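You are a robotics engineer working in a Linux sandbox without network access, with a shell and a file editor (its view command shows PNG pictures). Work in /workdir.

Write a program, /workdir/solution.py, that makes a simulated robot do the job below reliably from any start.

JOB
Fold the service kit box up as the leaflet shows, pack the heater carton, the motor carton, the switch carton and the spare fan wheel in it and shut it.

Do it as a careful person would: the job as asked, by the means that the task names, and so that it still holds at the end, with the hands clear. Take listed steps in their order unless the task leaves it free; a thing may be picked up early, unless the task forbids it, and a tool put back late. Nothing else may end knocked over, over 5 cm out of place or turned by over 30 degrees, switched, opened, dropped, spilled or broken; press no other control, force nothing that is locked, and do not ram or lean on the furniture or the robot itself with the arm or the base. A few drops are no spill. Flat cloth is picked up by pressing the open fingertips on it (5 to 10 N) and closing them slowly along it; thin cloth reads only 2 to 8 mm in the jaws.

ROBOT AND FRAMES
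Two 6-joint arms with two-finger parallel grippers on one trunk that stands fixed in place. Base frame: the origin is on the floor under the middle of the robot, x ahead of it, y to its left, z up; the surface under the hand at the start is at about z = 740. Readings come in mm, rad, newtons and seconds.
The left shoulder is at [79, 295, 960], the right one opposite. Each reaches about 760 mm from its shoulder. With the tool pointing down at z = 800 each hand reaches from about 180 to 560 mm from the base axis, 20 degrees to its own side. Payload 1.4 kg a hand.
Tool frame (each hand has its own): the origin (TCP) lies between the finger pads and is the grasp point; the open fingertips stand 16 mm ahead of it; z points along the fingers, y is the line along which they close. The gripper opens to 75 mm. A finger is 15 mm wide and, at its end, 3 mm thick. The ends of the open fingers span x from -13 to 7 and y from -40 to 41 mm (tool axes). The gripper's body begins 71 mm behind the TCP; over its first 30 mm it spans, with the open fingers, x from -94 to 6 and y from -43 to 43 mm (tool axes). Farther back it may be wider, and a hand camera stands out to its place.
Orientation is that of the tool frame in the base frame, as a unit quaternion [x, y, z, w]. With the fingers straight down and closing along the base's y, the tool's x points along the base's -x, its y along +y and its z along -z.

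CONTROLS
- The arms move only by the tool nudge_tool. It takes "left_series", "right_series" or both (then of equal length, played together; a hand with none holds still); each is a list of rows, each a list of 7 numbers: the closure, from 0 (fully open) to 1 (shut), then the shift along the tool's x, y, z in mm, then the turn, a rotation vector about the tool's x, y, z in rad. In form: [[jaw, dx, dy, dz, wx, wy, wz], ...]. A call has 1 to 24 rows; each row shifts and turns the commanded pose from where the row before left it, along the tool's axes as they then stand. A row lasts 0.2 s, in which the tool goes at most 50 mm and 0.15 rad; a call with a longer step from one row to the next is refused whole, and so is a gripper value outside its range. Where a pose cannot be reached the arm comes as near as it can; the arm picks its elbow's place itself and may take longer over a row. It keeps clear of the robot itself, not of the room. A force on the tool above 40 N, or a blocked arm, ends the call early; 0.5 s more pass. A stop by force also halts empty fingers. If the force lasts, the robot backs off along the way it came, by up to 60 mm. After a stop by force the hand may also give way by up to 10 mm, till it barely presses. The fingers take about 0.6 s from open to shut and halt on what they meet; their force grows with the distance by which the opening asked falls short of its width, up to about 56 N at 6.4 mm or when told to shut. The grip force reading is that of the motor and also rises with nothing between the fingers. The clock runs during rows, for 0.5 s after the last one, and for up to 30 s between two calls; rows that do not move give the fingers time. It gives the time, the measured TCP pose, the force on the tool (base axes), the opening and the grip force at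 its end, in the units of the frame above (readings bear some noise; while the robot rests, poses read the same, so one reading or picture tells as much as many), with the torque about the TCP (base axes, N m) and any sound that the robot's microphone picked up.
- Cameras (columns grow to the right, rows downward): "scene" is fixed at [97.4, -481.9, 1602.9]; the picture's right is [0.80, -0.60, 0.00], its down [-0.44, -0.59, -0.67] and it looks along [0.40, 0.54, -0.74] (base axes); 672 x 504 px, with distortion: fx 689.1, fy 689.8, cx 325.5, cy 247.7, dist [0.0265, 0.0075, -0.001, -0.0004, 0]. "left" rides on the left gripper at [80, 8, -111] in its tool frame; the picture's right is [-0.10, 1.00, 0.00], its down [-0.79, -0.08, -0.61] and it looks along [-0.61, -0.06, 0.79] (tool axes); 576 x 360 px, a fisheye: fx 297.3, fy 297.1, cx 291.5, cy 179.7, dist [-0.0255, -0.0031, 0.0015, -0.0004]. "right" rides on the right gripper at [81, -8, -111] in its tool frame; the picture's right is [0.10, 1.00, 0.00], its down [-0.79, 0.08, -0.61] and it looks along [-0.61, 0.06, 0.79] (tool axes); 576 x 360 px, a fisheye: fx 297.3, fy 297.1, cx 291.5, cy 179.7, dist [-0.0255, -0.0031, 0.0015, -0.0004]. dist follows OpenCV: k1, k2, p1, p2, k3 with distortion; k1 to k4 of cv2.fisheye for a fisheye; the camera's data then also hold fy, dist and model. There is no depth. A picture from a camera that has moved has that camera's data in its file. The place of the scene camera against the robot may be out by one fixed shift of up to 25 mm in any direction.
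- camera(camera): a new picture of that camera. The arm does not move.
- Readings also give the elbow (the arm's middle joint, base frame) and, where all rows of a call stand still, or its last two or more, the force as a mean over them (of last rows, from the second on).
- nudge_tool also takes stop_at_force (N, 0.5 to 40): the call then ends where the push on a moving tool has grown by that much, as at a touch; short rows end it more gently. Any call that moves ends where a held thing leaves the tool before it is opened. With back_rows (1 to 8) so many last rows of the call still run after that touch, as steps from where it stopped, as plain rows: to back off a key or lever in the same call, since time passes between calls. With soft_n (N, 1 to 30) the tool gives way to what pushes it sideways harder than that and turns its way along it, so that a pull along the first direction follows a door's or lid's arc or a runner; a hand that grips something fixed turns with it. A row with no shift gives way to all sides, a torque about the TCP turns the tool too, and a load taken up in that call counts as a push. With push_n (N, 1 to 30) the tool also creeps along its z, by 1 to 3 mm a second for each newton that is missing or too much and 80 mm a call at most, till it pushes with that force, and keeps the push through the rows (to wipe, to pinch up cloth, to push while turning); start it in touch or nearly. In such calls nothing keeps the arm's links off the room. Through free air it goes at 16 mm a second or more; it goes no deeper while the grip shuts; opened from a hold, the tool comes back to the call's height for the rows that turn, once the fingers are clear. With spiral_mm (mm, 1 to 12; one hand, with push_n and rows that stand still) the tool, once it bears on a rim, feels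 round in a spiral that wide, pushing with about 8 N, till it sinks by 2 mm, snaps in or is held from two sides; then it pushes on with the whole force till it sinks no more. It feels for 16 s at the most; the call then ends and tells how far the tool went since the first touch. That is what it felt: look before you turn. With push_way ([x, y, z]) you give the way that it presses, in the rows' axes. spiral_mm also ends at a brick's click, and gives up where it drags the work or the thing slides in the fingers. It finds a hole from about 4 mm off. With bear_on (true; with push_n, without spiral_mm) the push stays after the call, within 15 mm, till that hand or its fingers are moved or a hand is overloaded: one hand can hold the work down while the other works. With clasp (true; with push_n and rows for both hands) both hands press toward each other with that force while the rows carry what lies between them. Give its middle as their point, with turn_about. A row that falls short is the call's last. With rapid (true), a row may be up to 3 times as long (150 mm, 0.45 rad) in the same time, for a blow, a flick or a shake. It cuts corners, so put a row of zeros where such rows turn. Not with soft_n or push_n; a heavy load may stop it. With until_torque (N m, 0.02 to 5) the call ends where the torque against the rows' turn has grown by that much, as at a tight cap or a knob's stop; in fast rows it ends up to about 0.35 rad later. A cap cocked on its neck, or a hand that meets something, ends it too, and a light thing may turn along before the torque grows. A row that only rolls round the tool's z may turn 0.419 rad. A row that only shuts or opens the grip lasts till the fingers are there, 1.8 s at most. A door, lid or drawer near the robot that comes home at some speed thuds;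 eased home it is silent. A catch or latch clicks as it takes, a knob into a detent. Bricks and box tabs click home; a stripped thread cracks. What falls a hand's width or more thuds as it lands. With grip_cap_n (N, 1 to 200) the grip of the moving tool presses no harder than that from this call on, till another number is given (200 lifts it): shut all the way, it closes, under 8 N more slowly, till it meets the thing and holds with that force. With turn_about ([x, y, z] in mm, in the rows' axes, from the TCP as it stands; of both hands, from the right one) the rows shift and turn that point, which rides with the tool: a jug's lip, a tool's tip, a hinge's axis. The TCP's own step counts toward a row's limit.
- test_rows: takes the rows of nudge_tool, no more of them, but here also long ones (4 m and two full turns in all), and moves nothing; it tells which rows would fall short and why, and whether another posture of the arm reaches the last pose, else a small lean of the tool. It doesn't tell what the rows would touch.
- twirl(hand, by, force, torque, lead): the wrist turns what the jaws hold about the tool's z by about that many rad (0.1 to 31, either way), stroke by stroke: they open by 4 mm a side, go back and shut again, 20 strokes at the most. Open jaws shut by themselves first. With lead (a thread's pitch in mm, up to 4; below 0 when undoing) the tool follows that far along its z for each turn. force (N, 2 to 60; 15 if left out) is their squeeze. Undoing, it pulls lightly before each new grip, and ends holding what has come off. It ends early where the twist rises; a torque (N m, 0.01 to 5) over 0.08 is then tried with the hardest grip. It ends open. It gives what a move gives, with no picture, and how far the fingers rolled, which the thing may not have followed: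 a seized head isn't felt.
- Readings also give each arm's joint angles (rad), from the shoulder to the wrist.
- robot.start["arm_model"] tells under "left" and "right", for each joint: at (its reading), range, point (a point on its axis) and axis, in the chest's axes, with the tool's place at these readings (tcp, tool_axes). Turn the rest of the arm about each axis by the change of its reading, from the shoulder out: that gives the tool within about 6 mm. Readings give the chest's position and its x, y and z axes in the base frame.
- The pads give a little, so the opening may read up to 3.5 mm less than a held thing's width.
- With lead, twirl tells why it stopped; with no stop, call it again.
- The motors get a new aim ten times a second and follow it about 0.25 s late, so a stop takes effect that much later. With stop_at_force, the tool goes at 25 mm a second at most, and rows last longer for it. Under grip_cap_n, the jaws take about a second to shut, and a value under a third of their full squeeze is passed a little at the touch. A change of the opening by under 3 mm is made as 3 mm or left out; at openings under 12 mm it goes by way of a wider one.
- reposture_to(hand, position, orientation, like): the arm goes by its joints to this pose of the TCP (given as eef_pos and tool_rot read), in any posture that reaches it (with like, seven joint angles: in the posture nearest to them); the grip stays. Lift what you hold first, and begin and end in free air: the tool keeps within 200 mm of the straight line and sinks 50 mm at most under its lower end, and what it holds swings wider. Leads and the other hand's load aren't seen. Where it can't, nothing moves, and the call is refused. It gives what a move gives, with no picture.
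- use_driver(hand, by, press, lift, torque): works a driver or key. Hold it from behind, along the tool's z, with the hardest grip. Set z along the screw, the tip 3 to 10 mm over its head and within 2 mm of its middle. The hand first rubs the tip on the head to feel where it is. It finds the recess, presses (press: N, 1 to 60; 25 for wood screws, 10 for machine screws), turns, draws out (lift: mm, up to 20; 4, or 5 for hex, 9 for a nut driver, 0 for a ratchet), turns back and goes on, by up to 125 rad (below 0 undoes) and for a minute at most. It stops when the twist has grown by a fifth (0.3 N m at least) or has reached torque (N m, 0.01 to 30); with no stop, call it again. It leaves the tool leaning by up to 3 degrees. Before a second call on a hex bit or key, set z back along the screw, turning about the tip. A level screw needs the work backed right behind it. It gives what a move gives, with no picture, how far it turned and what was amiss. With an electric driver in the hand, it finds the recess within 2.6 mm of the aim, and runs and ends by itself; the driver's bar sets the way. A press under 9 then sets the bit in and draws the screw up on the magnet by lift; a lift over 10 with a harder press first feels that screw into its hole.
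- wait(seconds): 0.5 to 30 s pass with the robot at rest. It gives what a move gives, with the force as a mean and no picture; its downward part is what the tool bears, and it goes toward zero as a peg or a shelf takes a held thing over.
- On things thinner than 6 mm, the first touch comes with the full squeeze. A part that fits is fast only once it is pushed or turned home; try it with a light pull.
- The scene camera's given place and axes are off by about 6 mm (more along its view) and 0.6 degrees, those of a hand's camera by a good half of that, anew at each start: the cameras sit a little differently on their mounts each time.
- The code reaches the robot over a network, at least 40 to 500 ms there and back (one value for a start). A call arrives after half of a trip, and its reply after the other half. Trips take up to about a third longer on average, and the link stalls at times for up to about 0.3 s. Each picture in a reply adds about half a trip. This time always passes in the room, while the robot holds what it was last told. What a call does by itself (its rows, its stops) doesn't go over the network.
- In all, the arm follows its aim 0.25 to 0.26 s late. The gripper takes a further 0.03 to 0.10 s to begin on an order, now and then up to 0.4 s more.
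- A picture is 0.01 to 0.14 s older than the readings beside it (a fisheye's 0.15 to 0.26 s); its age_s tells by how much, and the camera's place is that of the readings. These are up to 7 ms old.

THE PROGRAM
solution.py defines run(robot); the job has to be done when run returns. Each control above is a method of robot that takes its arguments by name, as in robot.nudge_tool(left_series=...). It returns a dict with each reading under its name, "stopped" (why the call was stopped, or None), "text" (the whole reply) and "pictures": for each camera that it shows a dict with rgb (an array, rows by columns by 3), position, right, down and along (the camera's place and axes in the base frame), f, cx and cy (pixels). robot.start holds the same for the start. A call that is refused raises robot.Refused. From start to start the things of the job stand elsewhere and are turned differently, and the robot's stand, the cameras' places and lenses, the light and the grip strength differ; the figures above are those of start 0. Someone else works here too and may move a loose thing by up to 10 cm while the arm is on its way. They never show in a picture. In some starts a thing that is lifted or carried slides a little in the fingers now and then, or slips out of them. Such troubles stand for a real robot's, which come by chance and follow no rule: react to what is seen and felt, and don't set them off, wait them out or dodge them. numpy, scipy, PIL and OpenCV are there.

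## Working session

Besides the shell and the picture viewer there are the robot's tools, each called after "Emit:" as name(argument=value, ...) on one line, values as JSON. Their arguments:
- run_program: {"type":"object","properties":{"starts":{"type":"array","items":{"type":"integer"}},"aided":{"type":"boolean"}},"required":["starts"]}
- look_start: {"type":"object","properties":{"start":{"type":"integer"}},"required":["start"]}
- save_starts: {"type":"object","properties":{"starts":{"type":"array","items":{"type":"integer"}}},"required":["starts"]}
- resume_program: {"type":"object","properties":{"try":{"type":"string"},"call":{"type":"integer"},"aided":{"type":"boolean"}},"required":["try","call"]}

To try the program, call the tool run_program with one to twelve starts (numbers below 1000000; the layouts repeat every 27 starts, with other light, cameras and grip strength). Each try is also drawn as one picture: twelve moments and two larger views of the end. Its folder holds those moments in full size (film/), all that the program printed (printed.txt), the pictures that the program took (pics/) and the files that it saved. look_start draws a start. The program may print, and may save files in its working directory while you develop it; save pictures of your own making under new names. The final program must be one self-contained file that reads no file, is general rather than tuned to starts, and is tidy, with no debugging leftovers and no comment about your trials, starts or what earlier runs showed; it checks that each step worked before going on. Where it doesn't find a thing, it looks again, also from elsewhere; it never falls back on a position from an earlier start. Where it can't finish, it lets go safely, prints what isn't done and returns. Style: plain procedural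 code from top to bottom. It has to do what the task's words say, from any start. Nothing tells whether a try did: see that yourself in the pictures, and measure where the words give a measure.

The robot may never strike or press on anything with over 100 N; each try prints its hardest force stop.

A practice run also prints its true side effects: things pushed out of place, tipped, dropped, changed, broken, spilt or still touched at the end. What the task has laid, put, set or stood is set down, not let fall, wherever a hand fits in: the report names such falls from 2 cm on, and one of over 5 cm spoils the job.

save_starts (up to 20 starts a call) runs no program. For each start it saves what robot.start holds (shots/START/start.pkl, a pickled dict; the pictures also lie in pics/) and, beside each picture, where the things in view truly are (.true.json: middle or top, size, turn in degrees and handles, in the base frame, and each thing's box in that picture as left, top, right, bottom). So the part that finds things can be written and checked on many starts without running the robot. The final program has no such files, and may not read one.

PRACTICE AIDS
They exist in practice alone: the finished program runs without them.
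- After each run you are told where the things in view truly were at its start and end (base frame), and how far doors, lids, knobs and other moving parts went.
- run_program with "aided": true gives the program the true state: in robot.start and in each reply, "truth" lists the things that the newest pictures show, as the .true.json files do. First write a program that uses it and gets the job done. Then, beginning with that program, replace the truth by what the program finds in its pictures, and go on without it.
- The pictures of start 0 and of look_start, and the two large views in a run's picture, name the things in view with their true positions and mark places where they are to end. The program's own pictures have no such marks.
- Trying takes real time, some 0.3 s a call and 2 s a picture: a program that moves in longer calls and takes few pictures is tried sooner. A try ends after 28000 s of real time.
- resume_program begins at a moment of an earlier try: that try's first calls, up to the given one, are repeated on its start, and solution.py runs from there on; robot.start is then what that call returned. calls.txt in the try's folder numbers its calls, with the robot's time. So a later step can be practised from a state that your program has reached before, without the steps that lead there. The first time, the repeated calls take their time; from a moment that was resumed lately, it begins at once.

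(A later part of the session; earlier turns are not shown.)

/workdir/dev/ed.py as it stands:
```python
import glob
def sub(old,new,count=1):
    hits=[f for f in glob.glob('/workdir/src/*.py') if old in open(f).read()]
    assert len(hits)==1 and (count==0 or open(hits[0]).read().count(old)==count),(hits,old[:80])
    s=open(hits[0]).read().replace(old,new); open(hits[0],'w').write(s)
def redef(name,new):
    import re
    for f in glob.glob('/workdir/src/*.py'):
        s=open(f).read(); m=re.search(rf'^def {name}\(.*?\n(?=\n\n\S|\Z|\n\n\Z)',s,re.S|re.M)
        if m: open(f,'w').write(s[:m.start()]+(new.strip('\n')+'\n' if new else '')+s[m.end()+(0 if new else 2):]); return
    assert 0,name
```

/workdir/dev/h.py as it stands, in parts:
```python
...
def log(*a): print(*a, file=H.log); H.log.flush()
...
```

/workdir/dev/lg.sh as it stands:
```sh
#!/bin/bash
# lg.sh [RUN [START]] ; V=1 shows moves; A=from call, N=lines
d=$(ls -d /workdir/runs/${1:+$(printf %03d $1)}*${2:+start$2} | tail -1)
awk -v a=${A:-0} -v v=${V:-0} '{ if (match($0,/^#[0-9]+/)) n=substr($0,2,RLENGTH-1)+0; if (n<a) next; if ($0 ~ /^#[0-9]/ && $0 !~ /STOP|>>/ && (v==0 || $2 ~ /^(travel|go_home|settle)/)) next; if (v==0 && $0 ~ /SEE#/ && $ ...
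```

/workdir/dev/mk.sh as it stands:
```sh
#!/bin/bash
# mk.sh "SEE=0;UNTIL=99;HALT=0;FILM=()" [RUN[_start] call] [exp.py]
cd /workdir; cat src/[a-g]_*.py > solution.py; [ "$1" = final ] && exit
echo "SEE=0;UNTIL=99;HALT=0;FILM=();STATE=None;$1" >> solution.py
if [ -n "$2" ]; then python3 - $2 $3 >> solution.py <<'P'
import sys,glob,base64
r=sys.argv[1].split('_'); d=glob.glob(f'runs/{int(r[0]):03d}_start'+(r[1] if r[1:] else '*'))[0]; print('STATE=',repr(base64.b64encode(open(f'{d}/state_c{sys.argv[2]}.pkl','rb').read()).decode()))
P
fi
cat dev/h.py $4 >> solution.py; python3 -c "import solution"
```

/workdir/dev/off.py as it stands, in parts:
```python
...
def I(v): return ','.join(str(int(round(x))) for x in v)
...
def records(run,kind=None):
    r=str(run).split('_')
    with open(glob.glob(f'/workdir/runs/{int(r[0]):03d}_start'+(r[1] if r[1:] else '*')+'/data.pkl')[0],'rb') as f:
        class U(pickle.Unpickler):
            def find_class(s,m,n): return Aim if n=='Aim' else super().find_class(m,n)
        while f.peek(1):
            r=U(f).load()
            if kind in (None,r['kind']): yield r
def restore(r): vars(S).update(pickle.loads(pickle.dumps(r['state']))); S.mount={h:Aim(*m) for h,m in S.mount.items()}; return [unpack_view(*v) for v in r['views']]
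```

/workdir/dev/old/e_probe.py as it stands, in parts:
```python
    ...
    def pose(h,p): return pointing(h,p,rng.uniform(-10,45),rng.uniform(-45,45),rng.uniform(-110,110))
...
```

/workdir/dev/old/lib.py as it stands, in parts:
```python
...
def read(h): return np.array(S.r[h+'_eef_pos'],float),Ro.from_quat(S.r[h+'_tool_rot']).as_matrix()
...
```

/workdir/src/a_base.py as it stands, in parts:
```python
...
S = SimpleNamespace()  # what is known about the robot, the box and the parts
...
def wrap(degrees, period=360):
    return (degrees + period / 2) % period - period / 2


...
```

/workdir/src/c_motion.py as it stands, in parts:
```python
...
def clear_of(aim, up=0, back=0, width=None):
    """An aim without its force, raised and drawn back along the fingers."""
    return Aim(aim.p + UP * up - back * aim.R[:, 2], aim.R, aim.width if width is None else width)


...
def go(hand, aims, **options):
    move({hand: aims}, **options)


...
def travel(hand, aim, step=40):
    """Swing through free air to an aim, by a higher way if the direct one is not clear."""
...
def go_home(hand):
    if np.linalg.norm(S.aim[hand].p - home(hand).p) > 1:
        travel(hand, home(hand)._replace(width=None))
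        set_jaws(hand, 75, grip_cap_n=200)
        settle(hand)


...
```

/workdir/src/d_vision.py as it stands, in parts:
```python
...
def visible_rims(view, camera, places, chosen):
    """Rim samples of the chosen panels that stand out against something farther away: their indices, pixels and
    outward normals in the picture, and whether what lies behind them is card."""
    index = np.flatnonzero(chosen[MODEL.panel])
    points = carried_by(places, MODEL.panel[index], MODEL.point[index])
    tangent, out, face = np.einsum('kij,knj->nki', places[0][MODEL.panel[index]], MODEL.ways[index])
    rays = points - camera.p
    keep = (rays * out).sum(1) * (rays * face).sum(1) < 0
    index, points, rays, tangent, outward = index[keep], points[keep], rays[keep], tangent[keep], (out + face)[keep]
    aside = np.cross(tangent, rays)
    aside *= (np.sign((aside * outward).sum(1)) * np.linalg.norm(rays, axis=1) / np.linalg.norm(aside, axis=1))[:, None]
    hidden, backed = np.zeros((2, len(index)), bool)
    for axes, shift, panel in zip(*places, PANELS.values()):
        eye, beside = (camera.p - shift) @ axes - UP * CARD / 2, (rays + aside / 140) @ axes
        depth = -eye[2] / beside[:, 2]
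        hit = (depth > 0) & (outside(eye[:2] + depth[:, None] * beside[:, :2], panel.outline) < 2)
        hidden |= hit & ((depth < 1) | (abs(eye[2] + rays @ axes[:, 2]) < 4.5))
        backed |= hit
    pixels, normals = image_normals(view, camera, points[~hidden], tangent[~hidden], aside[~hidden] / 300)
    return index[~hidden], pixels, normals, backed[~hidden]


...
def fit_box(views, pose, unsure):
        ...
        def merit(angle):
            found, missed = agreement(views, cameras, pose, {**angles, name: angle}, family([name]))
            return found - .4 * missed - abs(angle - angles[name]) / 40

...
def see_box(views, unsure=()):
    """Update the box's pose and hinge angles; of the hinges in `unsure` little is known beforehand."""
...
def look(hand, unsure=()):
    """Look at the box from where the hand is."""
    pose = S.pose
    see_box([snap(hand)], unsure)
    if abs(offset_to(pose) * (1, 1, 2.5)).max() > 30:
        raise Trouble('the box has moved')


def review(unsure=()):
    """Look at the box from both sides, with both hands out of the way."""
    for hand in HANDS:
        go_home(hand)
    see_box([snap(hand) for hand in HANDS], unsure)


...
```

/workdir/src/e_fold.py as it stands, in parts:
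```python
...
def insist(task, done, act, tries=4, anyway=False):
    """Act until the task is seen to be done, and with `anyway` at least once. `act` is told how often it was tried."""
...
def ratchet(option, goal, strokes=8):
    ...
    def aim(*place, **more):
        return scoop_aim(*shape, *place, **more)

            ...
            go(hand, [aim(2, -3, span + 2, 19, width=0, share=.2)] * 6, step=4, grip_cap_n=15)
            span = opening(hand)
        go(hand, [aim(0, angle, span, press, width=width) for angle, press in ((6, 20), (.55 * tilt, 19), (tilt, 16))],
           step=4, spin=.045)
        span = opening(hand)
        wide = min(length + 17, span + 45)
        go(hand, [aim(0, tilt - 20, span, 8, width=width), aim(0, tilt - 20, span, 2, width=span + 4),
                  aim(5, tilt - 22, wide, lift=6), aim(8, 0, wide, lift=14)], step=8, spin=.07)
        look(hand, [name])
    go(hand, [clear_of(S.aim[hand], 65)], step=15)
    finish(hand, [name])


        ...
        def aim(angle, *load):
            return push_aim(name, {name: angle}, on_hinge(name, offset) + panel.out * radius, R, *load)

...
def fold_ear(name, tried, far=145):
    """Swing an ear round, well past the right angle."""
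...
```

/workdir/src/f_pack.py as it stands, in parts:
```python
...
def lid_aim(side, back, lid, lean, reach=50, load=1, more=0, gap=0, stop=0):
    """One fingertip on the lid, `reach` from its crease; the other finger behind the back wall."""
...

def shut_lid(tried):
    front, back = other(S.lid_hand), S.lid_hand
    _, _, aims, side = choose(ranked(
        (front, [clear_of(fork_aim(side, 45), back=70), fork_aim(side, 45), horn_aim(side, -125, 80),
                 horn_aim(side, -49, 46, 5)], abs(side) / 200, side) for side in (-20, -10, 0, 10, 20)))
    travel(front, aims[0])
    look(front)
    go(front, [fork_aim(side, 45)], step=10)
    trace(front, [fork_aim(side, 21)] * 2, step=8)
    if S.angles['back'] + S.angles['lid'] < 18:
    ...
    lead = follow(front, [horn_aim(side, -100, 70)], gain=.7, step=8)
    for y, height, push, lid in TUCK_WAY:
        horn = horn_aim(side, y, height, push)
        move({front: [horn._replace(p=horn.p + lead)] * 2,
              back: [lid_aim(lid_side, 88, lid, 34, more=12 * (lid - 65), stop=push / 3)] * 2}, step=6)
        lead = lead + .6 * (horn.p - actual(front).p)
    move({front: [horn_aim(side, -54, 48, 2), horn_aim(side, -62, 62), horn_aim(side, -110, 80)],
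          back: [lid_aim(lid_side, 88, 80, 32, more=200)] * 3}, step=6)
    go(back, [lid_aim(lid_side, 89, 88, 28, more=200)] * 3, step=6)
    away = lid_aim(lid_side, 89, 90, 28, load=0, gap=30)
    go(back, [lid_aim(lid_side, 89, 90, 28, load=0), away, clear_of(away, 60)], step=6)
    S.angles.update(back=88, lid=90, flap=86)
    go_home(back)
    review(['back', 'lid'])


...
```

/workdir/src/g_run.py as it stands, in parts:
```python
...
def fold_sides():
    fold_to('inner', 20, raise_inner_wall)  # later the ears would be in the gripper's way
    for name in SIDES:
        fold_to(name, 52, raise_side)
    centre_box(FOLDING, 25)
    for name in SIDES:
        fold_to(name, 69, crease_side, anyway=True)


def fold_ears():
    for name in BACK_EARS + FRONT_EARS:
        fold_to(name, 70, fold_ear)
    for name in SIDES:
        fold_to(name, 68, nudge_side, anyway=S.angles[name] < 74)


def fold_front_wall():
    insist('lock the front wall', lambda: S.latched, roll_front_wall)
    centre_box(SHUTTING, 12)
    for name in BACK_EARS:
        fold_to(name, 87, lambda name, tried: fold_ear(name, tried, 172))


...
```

```bash
cd /workdir; ls dev; cat > dev/t_box.py <<'E'
# t_box.py RUN_start [filter] : replays the recorded looks
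exec(open('/workdir/dev/off.py').read())
import os
exec(os.environ.get('PATCH',''))
E={'look':[], 'review':[]}; A={'look':[], 'review':[]}; bad=[]; t=time.time()
for run in sys.argv[1].split(','):
  for r in records(run,'box'):
    if r['tpose'] is None: continue
    views=restore(r); S.latched=bool(r['state'].get('latched')); kind='look' if len(views)==1 else 'review'
    if kind=='review' and os.environ.get('K')=='look': continue
    S.parts={}; see_box(views,r['unsure']); d=np.r_[S.pose[:2]-r['tpose'][:2],wrap(S.pose[2]-r['tpose'][2])]; E[kind].append(d)
    for n in r['unsure']:
        if n in r['tangles']:
            e=S.angles[n]-r['tangles'][n]; A[kind].append(e)
            if abs(e)>8: bad.append(f"{run}#{r['n']}:{n}={S.angles[n]:.0f}/{r['tangles'][n]:.0f}")
    if abs(d).max()>7: bad.append(f"{run}#{r['n']}:{I(d)}")
for k in E:
    if E[k]: e=np.array(E[k]); print(k,len(e),'mean',e.mean(0).round(1),'rms',np.sqrt((e**2).mean(0)).round(2),'med',np.median(abs(e),0).round(2),'angle med',np.median(np.abs(A[k])).round(1),'p90',np.percentile(np.abs(A[k]),90).round(1))
print(*bad,f'{time.time()-t:.0f}s')
E
(K=look python3 dev/t_box.py 97_7,97_25,97_0 > /tmp/a.txt 2>&1 &
python3 - <<'E'
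exec(open('/workdir/dev/ed.py').read())
import time; time.sleep(4)
sub("""    aside *= (np.sign((aside * outward).sum(1)) * np.linalg.norm(rays, axis=1) / np.linalg.norm(aside, axis=1))[:, None]""",
"""    step = np.maximum(3.2, np.linalg.norm(rays, axis=1) / 140)
    aside *= (np.sign((aside * outward).sum(1)) * step / np.linalg.norm(aside, axis=1))[:, None]""")
sub("(rays + aside / 140) @ axes","(rays + aside) @ axes")
sub("aside[~hidden] / 300)","aside[~hidden])")
E
K=look python3 dev/t_box.py 97_7,97_25,97_0 > /tmp/b.txt 2>&1; wait); cat /tmp/a.txt /tmp/b.txt
```

```text
crop.py
ed.py
h.py
lg.sh
mk.sh
off.py
old
sheet.py
show.py
sph.pkl
t1.py
t_pack.py
t_part.py
look 103 mean [-1.5 -0.3 -0.2] rms [3.38 2.28 0.73] med [2.1  1.49 0.52] angle med 3.8 p90 25.4
97_7#83:far side=38/24 97_7#143:near side=5/18 97_7#148:near side=-0/32 97_7#153:near side=-4/38 97_7#158:near side=-3/42 97_7#507:near wing=2/19 97_7#507:-8,0,1 97_7#512:-7,0,1 97_7#539:far wing=5/22 97_7#780:back=13/4 97_25#130:-18,13,0 97_25#163:inner=40/15 97_25#194:near side=4/14 97_25#199:near side=4/24 97_25#204:near side=5/31 97_25#209:near side=2/34 97_0#72:near side=-0/14 31s
look 103 mean [-1.3 -0.3 -0.3] rms [3.52 2.21 0.68] med [2.03 1.3  0.47] angle med 1.8 p90 9.2
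97_7#77:far side=18/3 97_7#148:near side=2/32 97_7#158:near side=32/42 97_7#780:back=13/4 97_25#84:7,2,0 97_25#90:10,3,0 97_25#130:-18,13,0 97_25#204:near side=7/31 97_0#77:near side=34/24 31s
```

```bash
cd /workdir; python3 - <<'E'
exec(open('/workdir/dev/ed.py').read())
sub("abs(angle - angles[name]) / 40","abs(angle - angles[name]) / PRIOR")
s=open('dev/t_box.py').read()
s=s.replace("    S.parts={}; see_box","    if 'ratchet' in r['where'] and r['unsure'] and kind=='look': S.angles[r['unsure'][0]]=last.get(r['unsure'][0],0)+12\n    last=r['tangles']; S.parts={}; see_box").replace("    if kind=='review' and os.environ.get('K')=='look': continue","    if kind=='review' and os.environ.get('K')=='look': last=r['tangles']; continue")
open('dev/t_box.py','w').write(s)
E
(PATCH="PRIOR=4" python3 dev/t_box.py 97_7,97_25,97_0 > /tmp/a.txt 2>&1 & PATCH="PRIOR=12" python3 dev/t_box.py 97_7,97_25,97_0 > /tmp/b.txt 2>&1; wait); cat /tmp/a.txt /tmp/b.txt
```

```text
look 103 mean [-1.4 -0.3 -0.3] rms [3.52 2.23 0.68] med [1.99 1.34 0.47] angle med 1.8 p90 7.5
review 68 mean [-3.4 -0.4  0.1] rms [3.51 1.   0.4 ] med [3.29 0.82 0.3 ] angle med 1.0 p90 2.6
97_7#77:far side=19/3 97_7#158:near side=32/42 97_7#248:near back ear=2/86 97_7#780:back=13/4 97_25#84:7,2,0 97_25#90:10,3,0 97_25#130:-18,13,0 97_0#77:near side=34/24 97_0#227:near back ear=4/82 71s
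look 103 mean [-1.4 -0.3 -0.3] rms [3.52 2.23 0.68] med [1.99 1.34 0.47] angle med 1.8 p90 7.5
review 68 mean [-3.4 -0.4  0.1] rms [3.51 1.   0.4 ] med [3.29 0.82 0.3 ] angle med 1.0 p90 2.5
97_7#77:far side=19/3 97_7#158:near side=32/42 97_7#780:back=13/4 97_25#84:7,2,0 97_25#90:10,3,0 97_25#130:-18,13,0 97_0#77:near side=34/24 70s
```

```bash
cd /workdir; python3 - <<'E'
exec(open('/workdir/dev/ed.py').read())
sub("abs(angle - angles[name]) / PRIOR","abs(angle - angles[name]) / 12")
sub("""        look(hand, [name])
    go(hand, [clear_of(S.aim[hand], 65)], step=15)""","""        S.angles[name] = angle + 12
        look(hand, [name])
    go(hand, [clear_of(S.aim[hand], 65)], step=15)""")
E
A=640 N=150 V=1 X='with_hold|finish|review|lift_lid|swing' dev/lg.sh 97 7 | cut -c1-120 | head -90
```

```text
##### step 8 pack the parts (call 645) t=1613
=== pack the heater carton try 0 (call 645, step 8)
   OPT pack left 0.28 34 z0,0,-100 x47,88,0 4
   PART heater carton 440,455,740,68 -55,-406,0 err [-2.7, 3.8, 0, -0.2]
#649 take_up<carry l:-56,-405,41 e-1,1,1 F-8,-2,-1 o64 g0
   PART heater carton 440,453,740,68 -54,-404,0 err [-3.5, 1.9, 0, -0.2]
#651 take_up<carry l:-54,-405,9 e-1,0,3 F3,1,2 o64 g0
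#652 take_up<carry l:-54,-405,7 e0,0,1 F-1,-1,0 o33 g10
#653 carry<pack l:-51,-403,35 e3,1,-6 F-2,0,-2 o33 g10
#657 carry<pack l:-21,31,56 e0,-1,1 F2,-1,1 o33 g10
#658 carry<pack l:-23,32,26 e-2,-1,2 F-7,6,-1 o33 g10
#659 carry<pack l:-20,33,11 e-1,0,2 F0,0,2 o33 g10
#660 carry<pack l:-20,33,11 e-1,-1,2 F0,-1,1 o40 g0
#661 carry<pack l:-19,32,83 e1,-2,-6 F0,-1,-1 o40 g0
   PART heater carton 427,15,743,2 -21,33,3 err [1.9, -2, 0, -0.9]
=== pack the motor carton try 0 (call 667, step 8)
   OPT rake<park left -0.12 left 70 90 z-93,-16,-34 x-17,99,0 6
   PART motor carton 760,458,740,91 -374,-394,0 err [-2, 3.5, 0, -1.2]
#671 rake<park l:-365,-390,78 e2,2,-9 F-2,0,-1 o0 g36
#672 rake<park l:-401,-401,52 e-1,0,4 F7,1,2 o0 g36
#673 rake<park l:-334,-387,25 e-14,-2,-50 F-3,-1,2 o0 g35
#674 rake<park l:-320,-384,70 e0,1,-5 F-1,-1,-2 o0 g36
#675 rake<park l:-289,-378,84 e0,1,-3 F-4,-1,-2 o75 g0
   PART motor carton 684,439,740,92 -297,-379,0 err [-2.4, 4.5, 0, -0.6]
=== pack the motor carton try 1 (call 681, step 8)
   OPT park<pack left -0.09 58 z-71,0,-71 x71,0,-71 39
   PART motor carton 681,437,740,93 -294,-378,0 err [-5.2, 2.4, 0, 0.0]
#685 take_up<carry l:-295,-379,41 e0,-1,2 F2,0,1 o75 g0
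   PART motor carton 685,436,740,96 -298,-376,0 err [-1.3, 0.6, 0, 2.7]
#687 take_up<carry l:-308,-376,12 e2,-1,3 F4,1,1 o75 g0
#688 take_up<carry l:-307,-376,9 e2,0,0 F3,1,0 o58 g11
#689 carry<park l:-297,-375,32 e4,1,-8 F-3,-1,-2 o58 g11
#691 carry<park l:-99,-310,26 e1,1,0 F0,0,0 o58 g12
#692 carry<park l:-99,-309,10 e2,2,-1 F-1,0,2 o58 g11
#693 carry<park l:-99,-310,11 e2,1,0 F0,0,1 o75 g0
#694 carry<park l:-97,-294,79 e3,0,-5 F3,-2,-1 o75 g0
   PART motor carton 488,352,740,176 -97,-302,0 err [-3.1, 2.3, 0, -1.9]
=== pack the motor carton try 2 (call 700, step 8)
   OPT pack left 0.30 32 z0,0,-100 x99,-11,0 4
   PART motor carton 489,351,740,178 -99,-300,0 err [-2.1, 1.1, 0, -0.3]
#704 take_up<carry l:-101,-298,42 e-2,2,3 F7,0,2 o62 g0
   PART motor carton 489,350,740,178 -98,-299,0 err [-2.5, 0, 0, -0.3]
#706 take_up<carry l:-99,-300,8 e-3,0,3 F1,-1,1 o62 g0
#707 take_up<carry l:-98,-300,5 e-1,0,0 F0,0,1 o31 g12
#708 carry<pack l:-96,-300,34 e2,0,-6 F-2,0,-2 o31 g12
#712 carry<pack l:-41,-20,57 e-2,0,2 F-1,1,0 o31 g12
#713 carry<pack l:-38,-21,26 e0,-1,2 F1,0,0 o31 g12
#714 carry<pack l:-39,-21,9 e1,-2,1 F8,-5,1 o31 g12
#715 carry<pack l:-38,-19,8 e1,-1,0 F-1,1,0 o38 g0
#716 carry<pack l:-38,-20,85 e2,-1,-3 F1,-1,0 o38 g0
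   PART motor carton 442,69,743,-178 -39,-20,3 err [-1.7, -1.4, 0, 0.2]
=== pack the switch carton try 0 (call 722, step 8)
   OPT pack right 0.27 48 z0,0,-100 x-3,-100,0 9
   PART switch carton 492,-349,740,0 -70,399,0 err [-3.5, -3.3, 0, 0.1]
#726 take_up<carry r:-71,400,41 e-1,1,4 F0,1,0 o75 g0
   PART switch carton 492,-348,740,0 -70,398,0 err [-4.2, -1.6, 0, -0.5]
#728 take_up<carry r:-71,398,5 e-2,1,3 F1,0,1 o75 g0
#729 take_up<carry r:-69,398,3 e-1,1,0 F1,0,0 o47 g10
#730 carry<pack r:-67,397,33 e3,-1,-5 F-1,1,-2 o47 g10
#734 carry<pack r:56,11,57 e-1,-1,4 F1,0,1 o47 g11
#735 carry<pack r:56,10,23 e-2,-2,3 F0,0,0 o47 g11
#736 carry<pack r:57,12,9 e-1,-2,3 F-1,-1,1 o47 g10
#737 carry<pack r:57,12,8 e-1,-2,2 F0,1,1 o54 g0
#738 carry<pack r:60,15,83 e2,1,-3 F3,5,-1 o54 g0
   PART switch carton 349,32,743,95 55,12,3 err [0.5, 0.8, 0, 1.7]
=== pack the spare fan wheel try 0 (call 744, step 8)
   OPT pack right 0.25 42 z-5,25,-97 x20,-94,-26 16
   PART spare fan wheel 375,-317,740,-15 46,361,0 err [-3.1, -2.9, 0, 22.6]
#748 take_up<carry r:43,360,39 e-2,-1,2 F-1,0,2 o72 g0
   PART spare fan wheel 374,-317,740,-15 47,361,0 err [-4.4, -2.7, 0, 22.6]
#750 take_up<carry r:47,363,8 e0,-3,4 F4,0,3 o72 g0
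#751 take_up<carry r:49,364,6 e2,-2,2 F0,0,0 o42 g13
#752 carry<pack r:52,362,39 e2,1,-1 F0,1,-2 o42 g13
#756 carry<pack r:10,-21,56 e-1,-1,3 F1,0,1 o42 g13
#757 carry<pack r:12,-20,25 e-1,-1,4 F3,5,1 o42 g13
#758 carry<pack r:11,-20,11 e-3,-1,6 F3,2,2 o42 g12
#759 carry<pack r:11,-21,10 e-2,-2,5 F1,1,0 o48 g0
#760 carry<pack r:22,-17,77 e2,2,-7 F1,1,-2 o48 g0
   PART spare fan wheel 392,66,743,63 12,-20,3 err [0.6, 2, 0, 17.6]
##### step 9 shut the box (call 766) t=1861
=== shut the lid try 0 (call 766, step 9)
   OPT shut_lid left 0.30  z0,50,-87 x100,0,0 5
   SEE#769 look<shut_lid 406,47,-87  err [-0.9, -1.3, 0.7] 
#770 shut_lid l:0,-65,42 e0,0,4 F0,0,1 o44 g0
#771 shut_lid l:-1,-65,41 e-1,-1,3 F0,0,1 o20 g0
#772 shut_lid l:-1,-65,39 e-1,-1,3 F5,-1,2 o20 g0
#791 shut_lid l:2,-127,79 e2,1,-2 F1,0,0 o0 g39 | lid=56 flap=51
#792 shut_lid r:3,48,53 e3,-2,-6 F2,2,3 o55 g0 | lid=64
   SEE#793 look<shut_lid 401,53,-87 back=95 lid=58 flap=59 FW=104 err [-0.6, -1.4, -0.4] lid=58/64 flap=59/51 FBE=86/96
#794 shut_lid l:-1,-102,74 e-1,0,3 F0,0,1 o0 g38
```

```bash
cd /workdir; python3 - <<'E'
exec(open('/workdir/dev/ed.py').read())
redef('fold_to','''
def fold_to(name, least, how, wanted=0):
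    """Work on a panel until it stays at `least`; one try is made in any case if it falls short of `wanted`."""
    insist(f'fold the {name}', lambda: S.angles[name] >= least, lambda tried: how(name, tried),
           anyway=S.angles[name] < wanted)
''')
sub("fold_to(name, 69, crease_side, anyway=True)","fold_to(name, 69, crease_side, wanted=90)")
sub("fold_to(name, 68, nudge_side, anyway=S.angles[name] < 74)","fold_to(name, 68, nudge_side, wanted=74)")
sub("fold_to(name, 87, lambda name, tried: fold_ear(name, tried, 172))","fold_to(name, 83, lambda name, tried: fold_ear(name, tried, 172), wanted=88)")
sub("""    go(back, [lid_aim(lid_side, 89, 88, 28, more=200)] * 3, step=6)
    away = lid_aim(lid_side, 89, 90, 28, load=0, gap=30)
    go(back, [lid_aim(lid_side, 89, 90, 28, load=0), away, clear_of(away, 60)], step=6)
    S.angles.update(back=88, lid=90, flap=86)
    go_home(back)
    review(['back', 'lid'])
""","""    press_lid(lid_side)


def press_lid(side):
    away = lid_aim(side, 89, 90, 28, load=0, gap=30)
    go(S.lid_hand, [lid_aim(side, 89, 88, 28, more=200)] * 3, step=6)
    go(S.lid_hand, [lid_aim(side, 89, 90, 28, load=0), away, clear_of(away, 60)], step=6)
    S.angles.update(back=88, lid=90, flap=86)
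    go_home(S.lid_hand)
    review(['back', 'lid'])


def shut_lid(tried):
    if S.angles['back'] + S.angles['lid'] < 155:
        return tuck_flap(tried)
    touch = lid_aim(0, S.angles['back'], S.angles['lid'], 30, load=0)
    travel(S.lid_hand, clear_of(touch, 80))
    go(S.lid_hand, [touch], step=8)
    press_lid(0)
""")
sub("""def shut_lid(tried):
    front, back""","""def tuck_flap(tried):
    \"\"\"Swing the lid over with one hand, while the other steadies the tray and then leads the flap in.\"\"\"
    front, back""")
E
dev/mk.sh "SEE=2"; cat > dev/sum.sh <<'E'
#!/bin/bash
cd /workdir; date; n=$(ls runs | tail -1 | cut -c1-3); for r in runs/${1:-$n}_*; do echo $r; grep -E '^(#####|===|   TROUBLE|Traceback|[A-Za-z]*Error)|STOP' $r/log.txt | grep -vE 'try 0|##### step|held thing left' | cut -c1-130; done
E
chmod +x dev/sum.sh
```

```text
(no output)
```

Emit:
run_program(starts=[0,8,25], aided=true)

```text
start 0: the program ran to its end; ended at 1848 s after 1016 calls; force stops 0; side effects: none; picture: runs/101_start0/film.png
truly, at the start (base frame, mm): service kit box middle [467.0, 147.0, 741.0], turned 162.0 degrees; heater carton middle [605.0, 404.0, 753.0], turned 41.0 degrees; service kit box inside top [466.0, 146.0, 743.0], turned 162.0 degrees; motor carton middle [699.0, 87.0, 753.0], turned 119.0 degrees; switch carton middle [654.0, -62.0, 751.0], turned -114.0 degrees; spare fan wheel middle [519.0, -305.0, 748.0], turned -149.0 degrees; yellow banded nozzle middle [370.0, -550.0, 763.0], turned -90.0 degrees; blue banded nozzle middle [445.0, -590.0, 767.0], turned -90.0 degrees; red banded nozzle middle [370.0, -630.0, 767.0], turned -90.0 degrees; service kit box right side middle [361.0, 182.0, 741.0], turned to 0.0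 degrees (shut 90.0, open 0.0); service kit box right front ear middle [391.0, 272.0, 741.0], turned to -0.0 degrees (shut 90.0, open 0.0); service kit box right back ear middle [332.0, 94.0, 741.0], turned to 0.0 degrees (shut 90.0, open 0.0); green banded nozzle middle [445.0, -680.0, 770.0], turned -90.0 degrees; service kit box front wall middle [496.0, 237.0, 741.0], turned to -0.0 degrees (shut 90.0, open 0.0); white banded nozzle middle [370.0, -710.0, 770.0], turned -90.0 degrees; service kit box wall top middle [505.0, 263.0, 741.0], turned to -0.0 degrees (shut 90.0, open 0.0)
truly, at the end (base frame, mm): service kit box wall top middle [410.0, 123.0, 791.0], turned to 85.7 degrees (shut 90.0, open 0.0); service kit box front wall middle [409.0, 126.0, 766.0], turned to 89.4 degrees (shut 90.0, open 0.0); service kit box inner wall middle [410.0, 119.0, 767.0], turned to 93.5 degrees (shut 90.0, open 0.0); service kit box right side middle [324.0, 55.0, 766.0], turned to 89.8 degrees (shut 90.0, open 0.0); service kit box right lid wing middle [332.0, 51.0, 769.0], turned to 98.2 degrees (shut 90.0, open 0.0); service kit box lid middle [411.0, 50.0, 787.0], turned to 95.3 degrees (shut 90.0, open 0.0); yellow banded nozzle middle [370.0, -550.0, 763.0], turned -90.0 degrees; service kit box left side middle [497.0, 59.0, 766.0], turned to 89.8 degrees (shut 90.0, open 0.0); service kit box back wall middle [412.0, -13.0, 766.0], turned to 87.7 degrees (shut 90.0, open 0.0); blue banded nozzle middle [445.0, -590.0, 767.0], turned -90.0 degrees; red banded nozzle middle [370.0, -630.0, 767.0], turned -90.0 degrees; green banded nozzle middle [445.0, -680.0, 770.0], turned -90.0 degrees
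truly, parts that move: service kit box right side turns from 90 (shut) to 0 (open) degrees: 0 at the start, 0 to 123.9 on the way, 89.8 at the end; service kit box right front ear turns from 90 (shut) to 0 (open) degrees: -0 at the start, -0.9 to 152 on the way, 89.6 at the end; service kit box right back ear turns from 90 (shut) to 0 (open) degrees: 0 at the start, -0.9 to 172 on the way, 89.7 at the end; service kit box front wall turns from 90 (shut) to 0 (open) degrees: -0 at the start, -0.4 to 92.8 on the way, 89.4 at the end; service kit box wall top turns from 90 (shut) to 0 (open) degrees: -0 at the start, -0.3 to 90.5 on the way, 85.7 at the end; service kit box lid flap turns from 90 (shut) to 0 (open) degrees: 0 at the start, 0 to 120.8 on the way, 84.4 at the end; service kit box back wall turns from 90 (shut) to 0 (open) degrees: -0 at the start, -1.2 to 90.7 on the way, 87.7 at the end; service kit box inner wall turns from 90 (shut) to 0 (open) degrees: -0 at the start, -0 to 122.6 on the way, 93.5 at the end
Could not fold the near wing this time: a pose was out of reach
Could not fold the near wing this time: a pose was out of reach
Could not pack the heater carton this time: the heater carton is not in the fingers

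start 8: the program ran to its end; ended at 1090 s after 656 calls; force stops 0; side effects: none; picture: runs/101_start8/film.png
truly, at the start (base frame, mm): service kit box middle [424.0, 187.0, 741.0], turned 26.0 degrees; heater carton middle [595.0, 535.0, 753.0], turned -94.0 degrees; service kit box inside top [423.0, 188.0, 743.0], turned 26.0 degrees; motor carton middle [645.0, 148.0, 753.0], turned -15.0 degrees; switch carton middle [486.0, -315.0, 751.0], turned 115.0 degrees; spare fan wheel middle [346.0, -251.0, 748.0], turned 64.0 degrees; service kit box back wall middle [382.0, 271.0, 741.0], turned to -0.0 degrees (shut 90.0, open 0.0); service kit box lid middle [343.0, 350.0, 741.0], turned to -0.0 degrees (shut 90.0, open 0.0); service kit box left back ear middle [283.0, 221.0, 741.0], turned to 0.0 degrees (shut 90.0, open 0.0); service kit box left lid wing middle [252.0, 309.0, 741.0], turned to 0.0 degrees (shut 90.0, open 0.0); service kit box right back ear middle [482.0, 319.0, 741.0], turned to 0.0 degrees (shut 90.0, open 0.0); service kit box left side middle [324.0, 138.0, 741.0], turned to 0.0 degrees (shut 90.0, open 0.0); service kit box right lid wing middle [432.0, 397.0, 741.0], turned to 0.0 degrees (shut 90.0, open 0.0); service kit box lid flap middle [306.0, 426.0, 741.0], turned to 0.0 degrees (shut 90.0, open 0.0); service kit box right side middle [523.0, 236.0, 741.0], turned to -0.0 degrees (shut 90.0, open 0.0); service kit box front wall middle [465.0, 102.0, 741.0], turned to -0.0 degrees (shut 90.0, open 0.0)
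truly, at the end (base frame, mm): service kit box middle [433.0, -114.0, 742.0], turned 34.0 degrees; heater carton middle [595.0, 535.0, 753.0], turned -94.0 degrees; service kit box inside top [432.0, -113.0, 744.0], turned 34.0 degrees; motor carton middle [591.0, 348.0, 753.0], turned 0.0 degrees; switch carton middle [486.0, -315.0, 751.0], turned 115.0 degrees; spare fan wheel middle [388.0, -353.0, 748.0], turned 74.0 degrees; service kit box left front ear middle [406.0, -248.0, 765.0], turned to 4.7 degrees (shut 90.0, open 0.0); service kit box left side middle [350.0, -171.0, 763.0], turned to 55.1 degrees (shut 90.0, open 0.0); service kit box left back ear middle [329.0, -100.0, 777.0], turned to 81.5 degrees (shut 90.0, open 0.0); service kit box lid flap middle [285.0, 103.0, 778.0], turned to 0.1 degrees (shut 90.0, open 0.0); service kit box inner wall middle [504.0, -216.0, 769.0], turned to 59.4 degrees (shut 90.0, open 0.0); service kit box front wall middle [486.0, -191.0, 742.0], turned to -2.9 degrees (shut 90.0, open 0.0); service kit box wall top middle [502.0, -214.0, 743.0], turned to 32.3 degrees (shut 90.0, open 0.0); service kit box right lid wing middle [413.0, 94.0, 763.0], turned to 0.3 degrees (shut 90.0, open 0.0); yellow banded nozzle middle [320.0, -500.0, 763.0], turned -90.0 degrees; service kit box right front ear middle [525.0, -136.0, 773.0], turned to 80.5 degrees (shut 90.0, open 0.0)
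truly, parts that move: service kit box back wall turns from 90 (shut) to 0 (open) degrees: -0 at the start, -2.3 to 18.8 on the way, 11.3 at the end; service kit box lid turns from 90 (shut) to 0 (open) degrees: -0 at the start, -0.4 to 0.2 on the way, -0 at the end; service kit box left back ear turns from 90 (shut) to 0 (open) degrees: 0 at the start, -1.9 to 157.7 on the way, 81.5 at the end; service kit box left lid wing turns from 90 (shut) to 0 (open) degrees: 0 at the start, 0 to 0.1 on the way, 0.1 at the end; service kit box right back ear turns from 90 (shut) to 0 (open) degrees: 0 at the start, -1.2 to 155.3 on the way, 64.5 at the end; service kit box left side turns from 90 (shut) to 0 (open) degrees: 0 at the start, 0 to 126.2 on the way, 55.1 at the end; service kit box right lid wing turns from 90 (shut) to 0 (open) degrees: 0 at the start, 0 to 0.3 on the way, 0.3 at the end; service kit box lid flap turns from 90 (shut) to 0 (open) degrees: 0 at the start, 0 to 0.1 on the way, 0.1 at the end
Could not fold the inner this time: the box has moved
Could not lock the front wall this time: the inner wall did not come down
Could not lock the front wall this time: the inner wall did not come down
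The right hand is hindered: stopped in row 5 (left hand): the arm was blocked (hand on something outside); the commanded pose is now the measured one
Could not lock the front wall this time: the two arms do not get there together

start 25: the program ran to its end; ended at 414 s after 246 calls; force stops 0; side effects: none; picture: runs/101_start25/film.png
truly, at the start (base frame, mm): service kit box middle [519.0, 36.0, 741.0], turned 114.0 degrees; heater carton middle [375.0, 425.0, 753.0], turned 74.0 degrees; service kit box inside top [517.0, 35.0, 743.0], turned 114.0 degrees; motor carton middle [588.0, 378.0, 753.0], turned 171.0 degrees; switch carton middle [598.0, -238.0, 751.0], turned 86.0 degrees; spare fan wheel middle [324.0, -224.0, 748.0], turned -99.0 degrees; service kit box lid middle [352.0, -39.0, 741.0], turned to -0.0 degrees (shut 90.0, open 0.0); service kit box lid flap middle [276.0, -73.0, 741.0], turned to 0.0 degrees (shut 90.0, open 0.0); service kit box left lid wing middle [391.0, -131.0, 741.0], turned to 0.0 degrees (shut 90.0, open 0.0); service kit box right lid wing middle [309.0, 52.0, 741.0], turned to 0.0 degrees (shut 90.0, open 0.0); service kit box back wall middle [433.0, -2.0, 741.0], turned to -0.0 degrees (shut 90.0, open 0.0); service kit box right back ear middle [388.0, 99.0, 741.0], turned to 0.0 degrees (shut 90.0, open 0.0); service kit box left back ear middle [479.0, -103.0, 741.0], turned to 0.0 degrees (shut 90.0, open 0.0); service kit box right side middle [473.0, 137.0, 741.0], turned to 0.0 degrees (shut 90.0, open 0.0); service kit box right front ear middle [560.0, 176.0, 741.0], turned to -0.0 degrees (shut 90.0, open 0.0); service kit box left side middle [564.0, -66.0, 741.0], turned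 to -0.0 degrees (shut 90.0, open 0.0)
truly, at the end (base frame, mm): service kit box middle [387.0, 39.0, 742.0], turned -173.0 degrees; heater carton middle [375.0, 425.0, 753.0], turned 74.0 degrees; service kit box inside top [387.0, 37.0, 743.0], turned -173.0 degrees; motor carton middle [588.0, 378.0, 753.0], turned 171.0 degrees; switch carton middle [598.0, -238.0, 751.0], turned 86.0 degrees; spare fan wheel middle [438.0, -352.0, 748.0], turned -98.0 degrees; service kit box inner wall middle [368.0, 185.0, 752.0], turned to 25.9 degrees (shut 90.0, open 0.0); service kit box lid flap middle [421.0, -225.0, 742.0], turned to 0.0 degrees (shut 90.0, open 0.0); service kit box right lid wing middle [311.0, -158.0, 742.0], turned to 0.1 degrees (shut 90.0, open 0.0); service kit box wall top middle [371.0, 160.0, 742.0], turned to 0.2 degrees (shut 90.0, open 0.0); service kit box right front ear middle [284.0, 122.0, 766.0], turned to -0.8 degrees (shut 90.0, open 0.0); service kit box front wall middle [374.0, 132.0, 742.0], turned to -0.0 degrees (shut 90.0, open 0.0); service kit box lid middle [410.0, -142.0, 742.0], turned to 0.0 degrees (shut 90.0, open 0.0); service kit box left front ear middle [472.0, 146.0, 763.0], turned to 0.0 degrees (shut 90.0, open 0.0); service kit box right back ear middle [308.0, -65.0, 766.0], turned to -0.7 degrees (shut 90.0, open 0.0); yellow banded nozzle middle [320.0, -550.0, 763.0], turned -90.0 degrees
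truly, parts that move: service kit box lid turns from 90 (shut) to 0 (open) degrees: -0 at the start, -0 to 0.1 on the way, 0 at the end; service kit box lid flap turns from 90 (shut) to 0 (open) degrees: 0 at the start, 0 to 0 on the way, 0 at the end; service kit box left lid wing turns from 90 (shut) to 0 (open) degrees: 0 at the start, 0 to 0 on the way, 0 at the end; service kit box right lid wing turns from 90 (shut) to 0 (open) degrees: 0 at the start, 0 to 0.1 on the way, 0.1 at the end; service kit box back wall turns from 90 (shut) to 0 (open) degrees: -0 at the start, -0.8 to 0.2 on the way, -0 at the end; service kit box right back ear turns from 90 (shut) to 0 (open) degrees: 0 at the start, -0.7 to 0.8 on the way, -0.7 at the end; service kit box left back ear turns from 90 (shut) to 0 (open) degrees: 0 at the start, 0 to 0 on the way, 0 at the end; service kit box right side turns from 90 (shut) to 0 (open) degrees: 0 at the start, 0 to 129.9 on the way, 79.4 at the end
Could not fold the far side this time: the two arms do not get there together
Could not fold the far side this time: the two arms do not get there together
Could not fold the far side this time: the two arms do not get there together
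Could not fold the far side this time: the two arms do not get there together
```

```bash
/workdir/dev/sum.sh
```

```text
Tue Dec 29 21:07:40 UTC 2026
runs/101_start0
   TROUBLE a pose was out of reach
=== fold the near wing try 1 (call 690, step 7)
   TROUBLE a pose was out of reach
=== fold the near wing try 2 (call 711, step 7)
   TROUBLE the heater carton is not in the fingers
=== pack the heater carton try 1 (call 786, step 8)
=== pack the heater carton try 2 (call 804, step 8)
=== pack the motor carton try 1 (call 850, step 8)
=== pack the switch carton try 1 (call 902, step 8)
##### END 1011 t=1824
runs/101_start25
   TROUBLE the two arms do not get there together
=== fold the far side try 1 (call 233, step 3)
   TROUBLE the two arms do not get there together
=== fold the far side try 2 (call 237, step 3)
   TROUBLE the two arms do not get there together
=== fold the far side try 3 (call 241, step 3)
   TROUBLE the two arms do not get there together
##### FAILED GiveUp('fold the far side')
runs/101_start8
=== fold the inner try 1 (call 224, step 3)
=== fold the inner try 2 (call 244, step 3)
=== fold the inner try 3 (call 259, step 3)
   TROUBLE the box has moved
=== lock the front wall try 1 (call 580, step 5)
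   TROUBLE the inner wall did not come down
=== lock the front wall try 2 (call 621, step 5)
   TROUBLE the inner wall did not come down
#642 travel:500<go_home l:-15,11,9 e-11,-35,5 F-1,-2,0 o0 g37 r:23,-231,204 e0,1,-1 F1,0,0 o1 g0 |  STOP stopped in row 5 (left ha
=== lock the front wall try 3 (call 650, step 5)
   TROUBLE the two arms do not get there together
##### FAILED GiveUp('lock the front wall')
```

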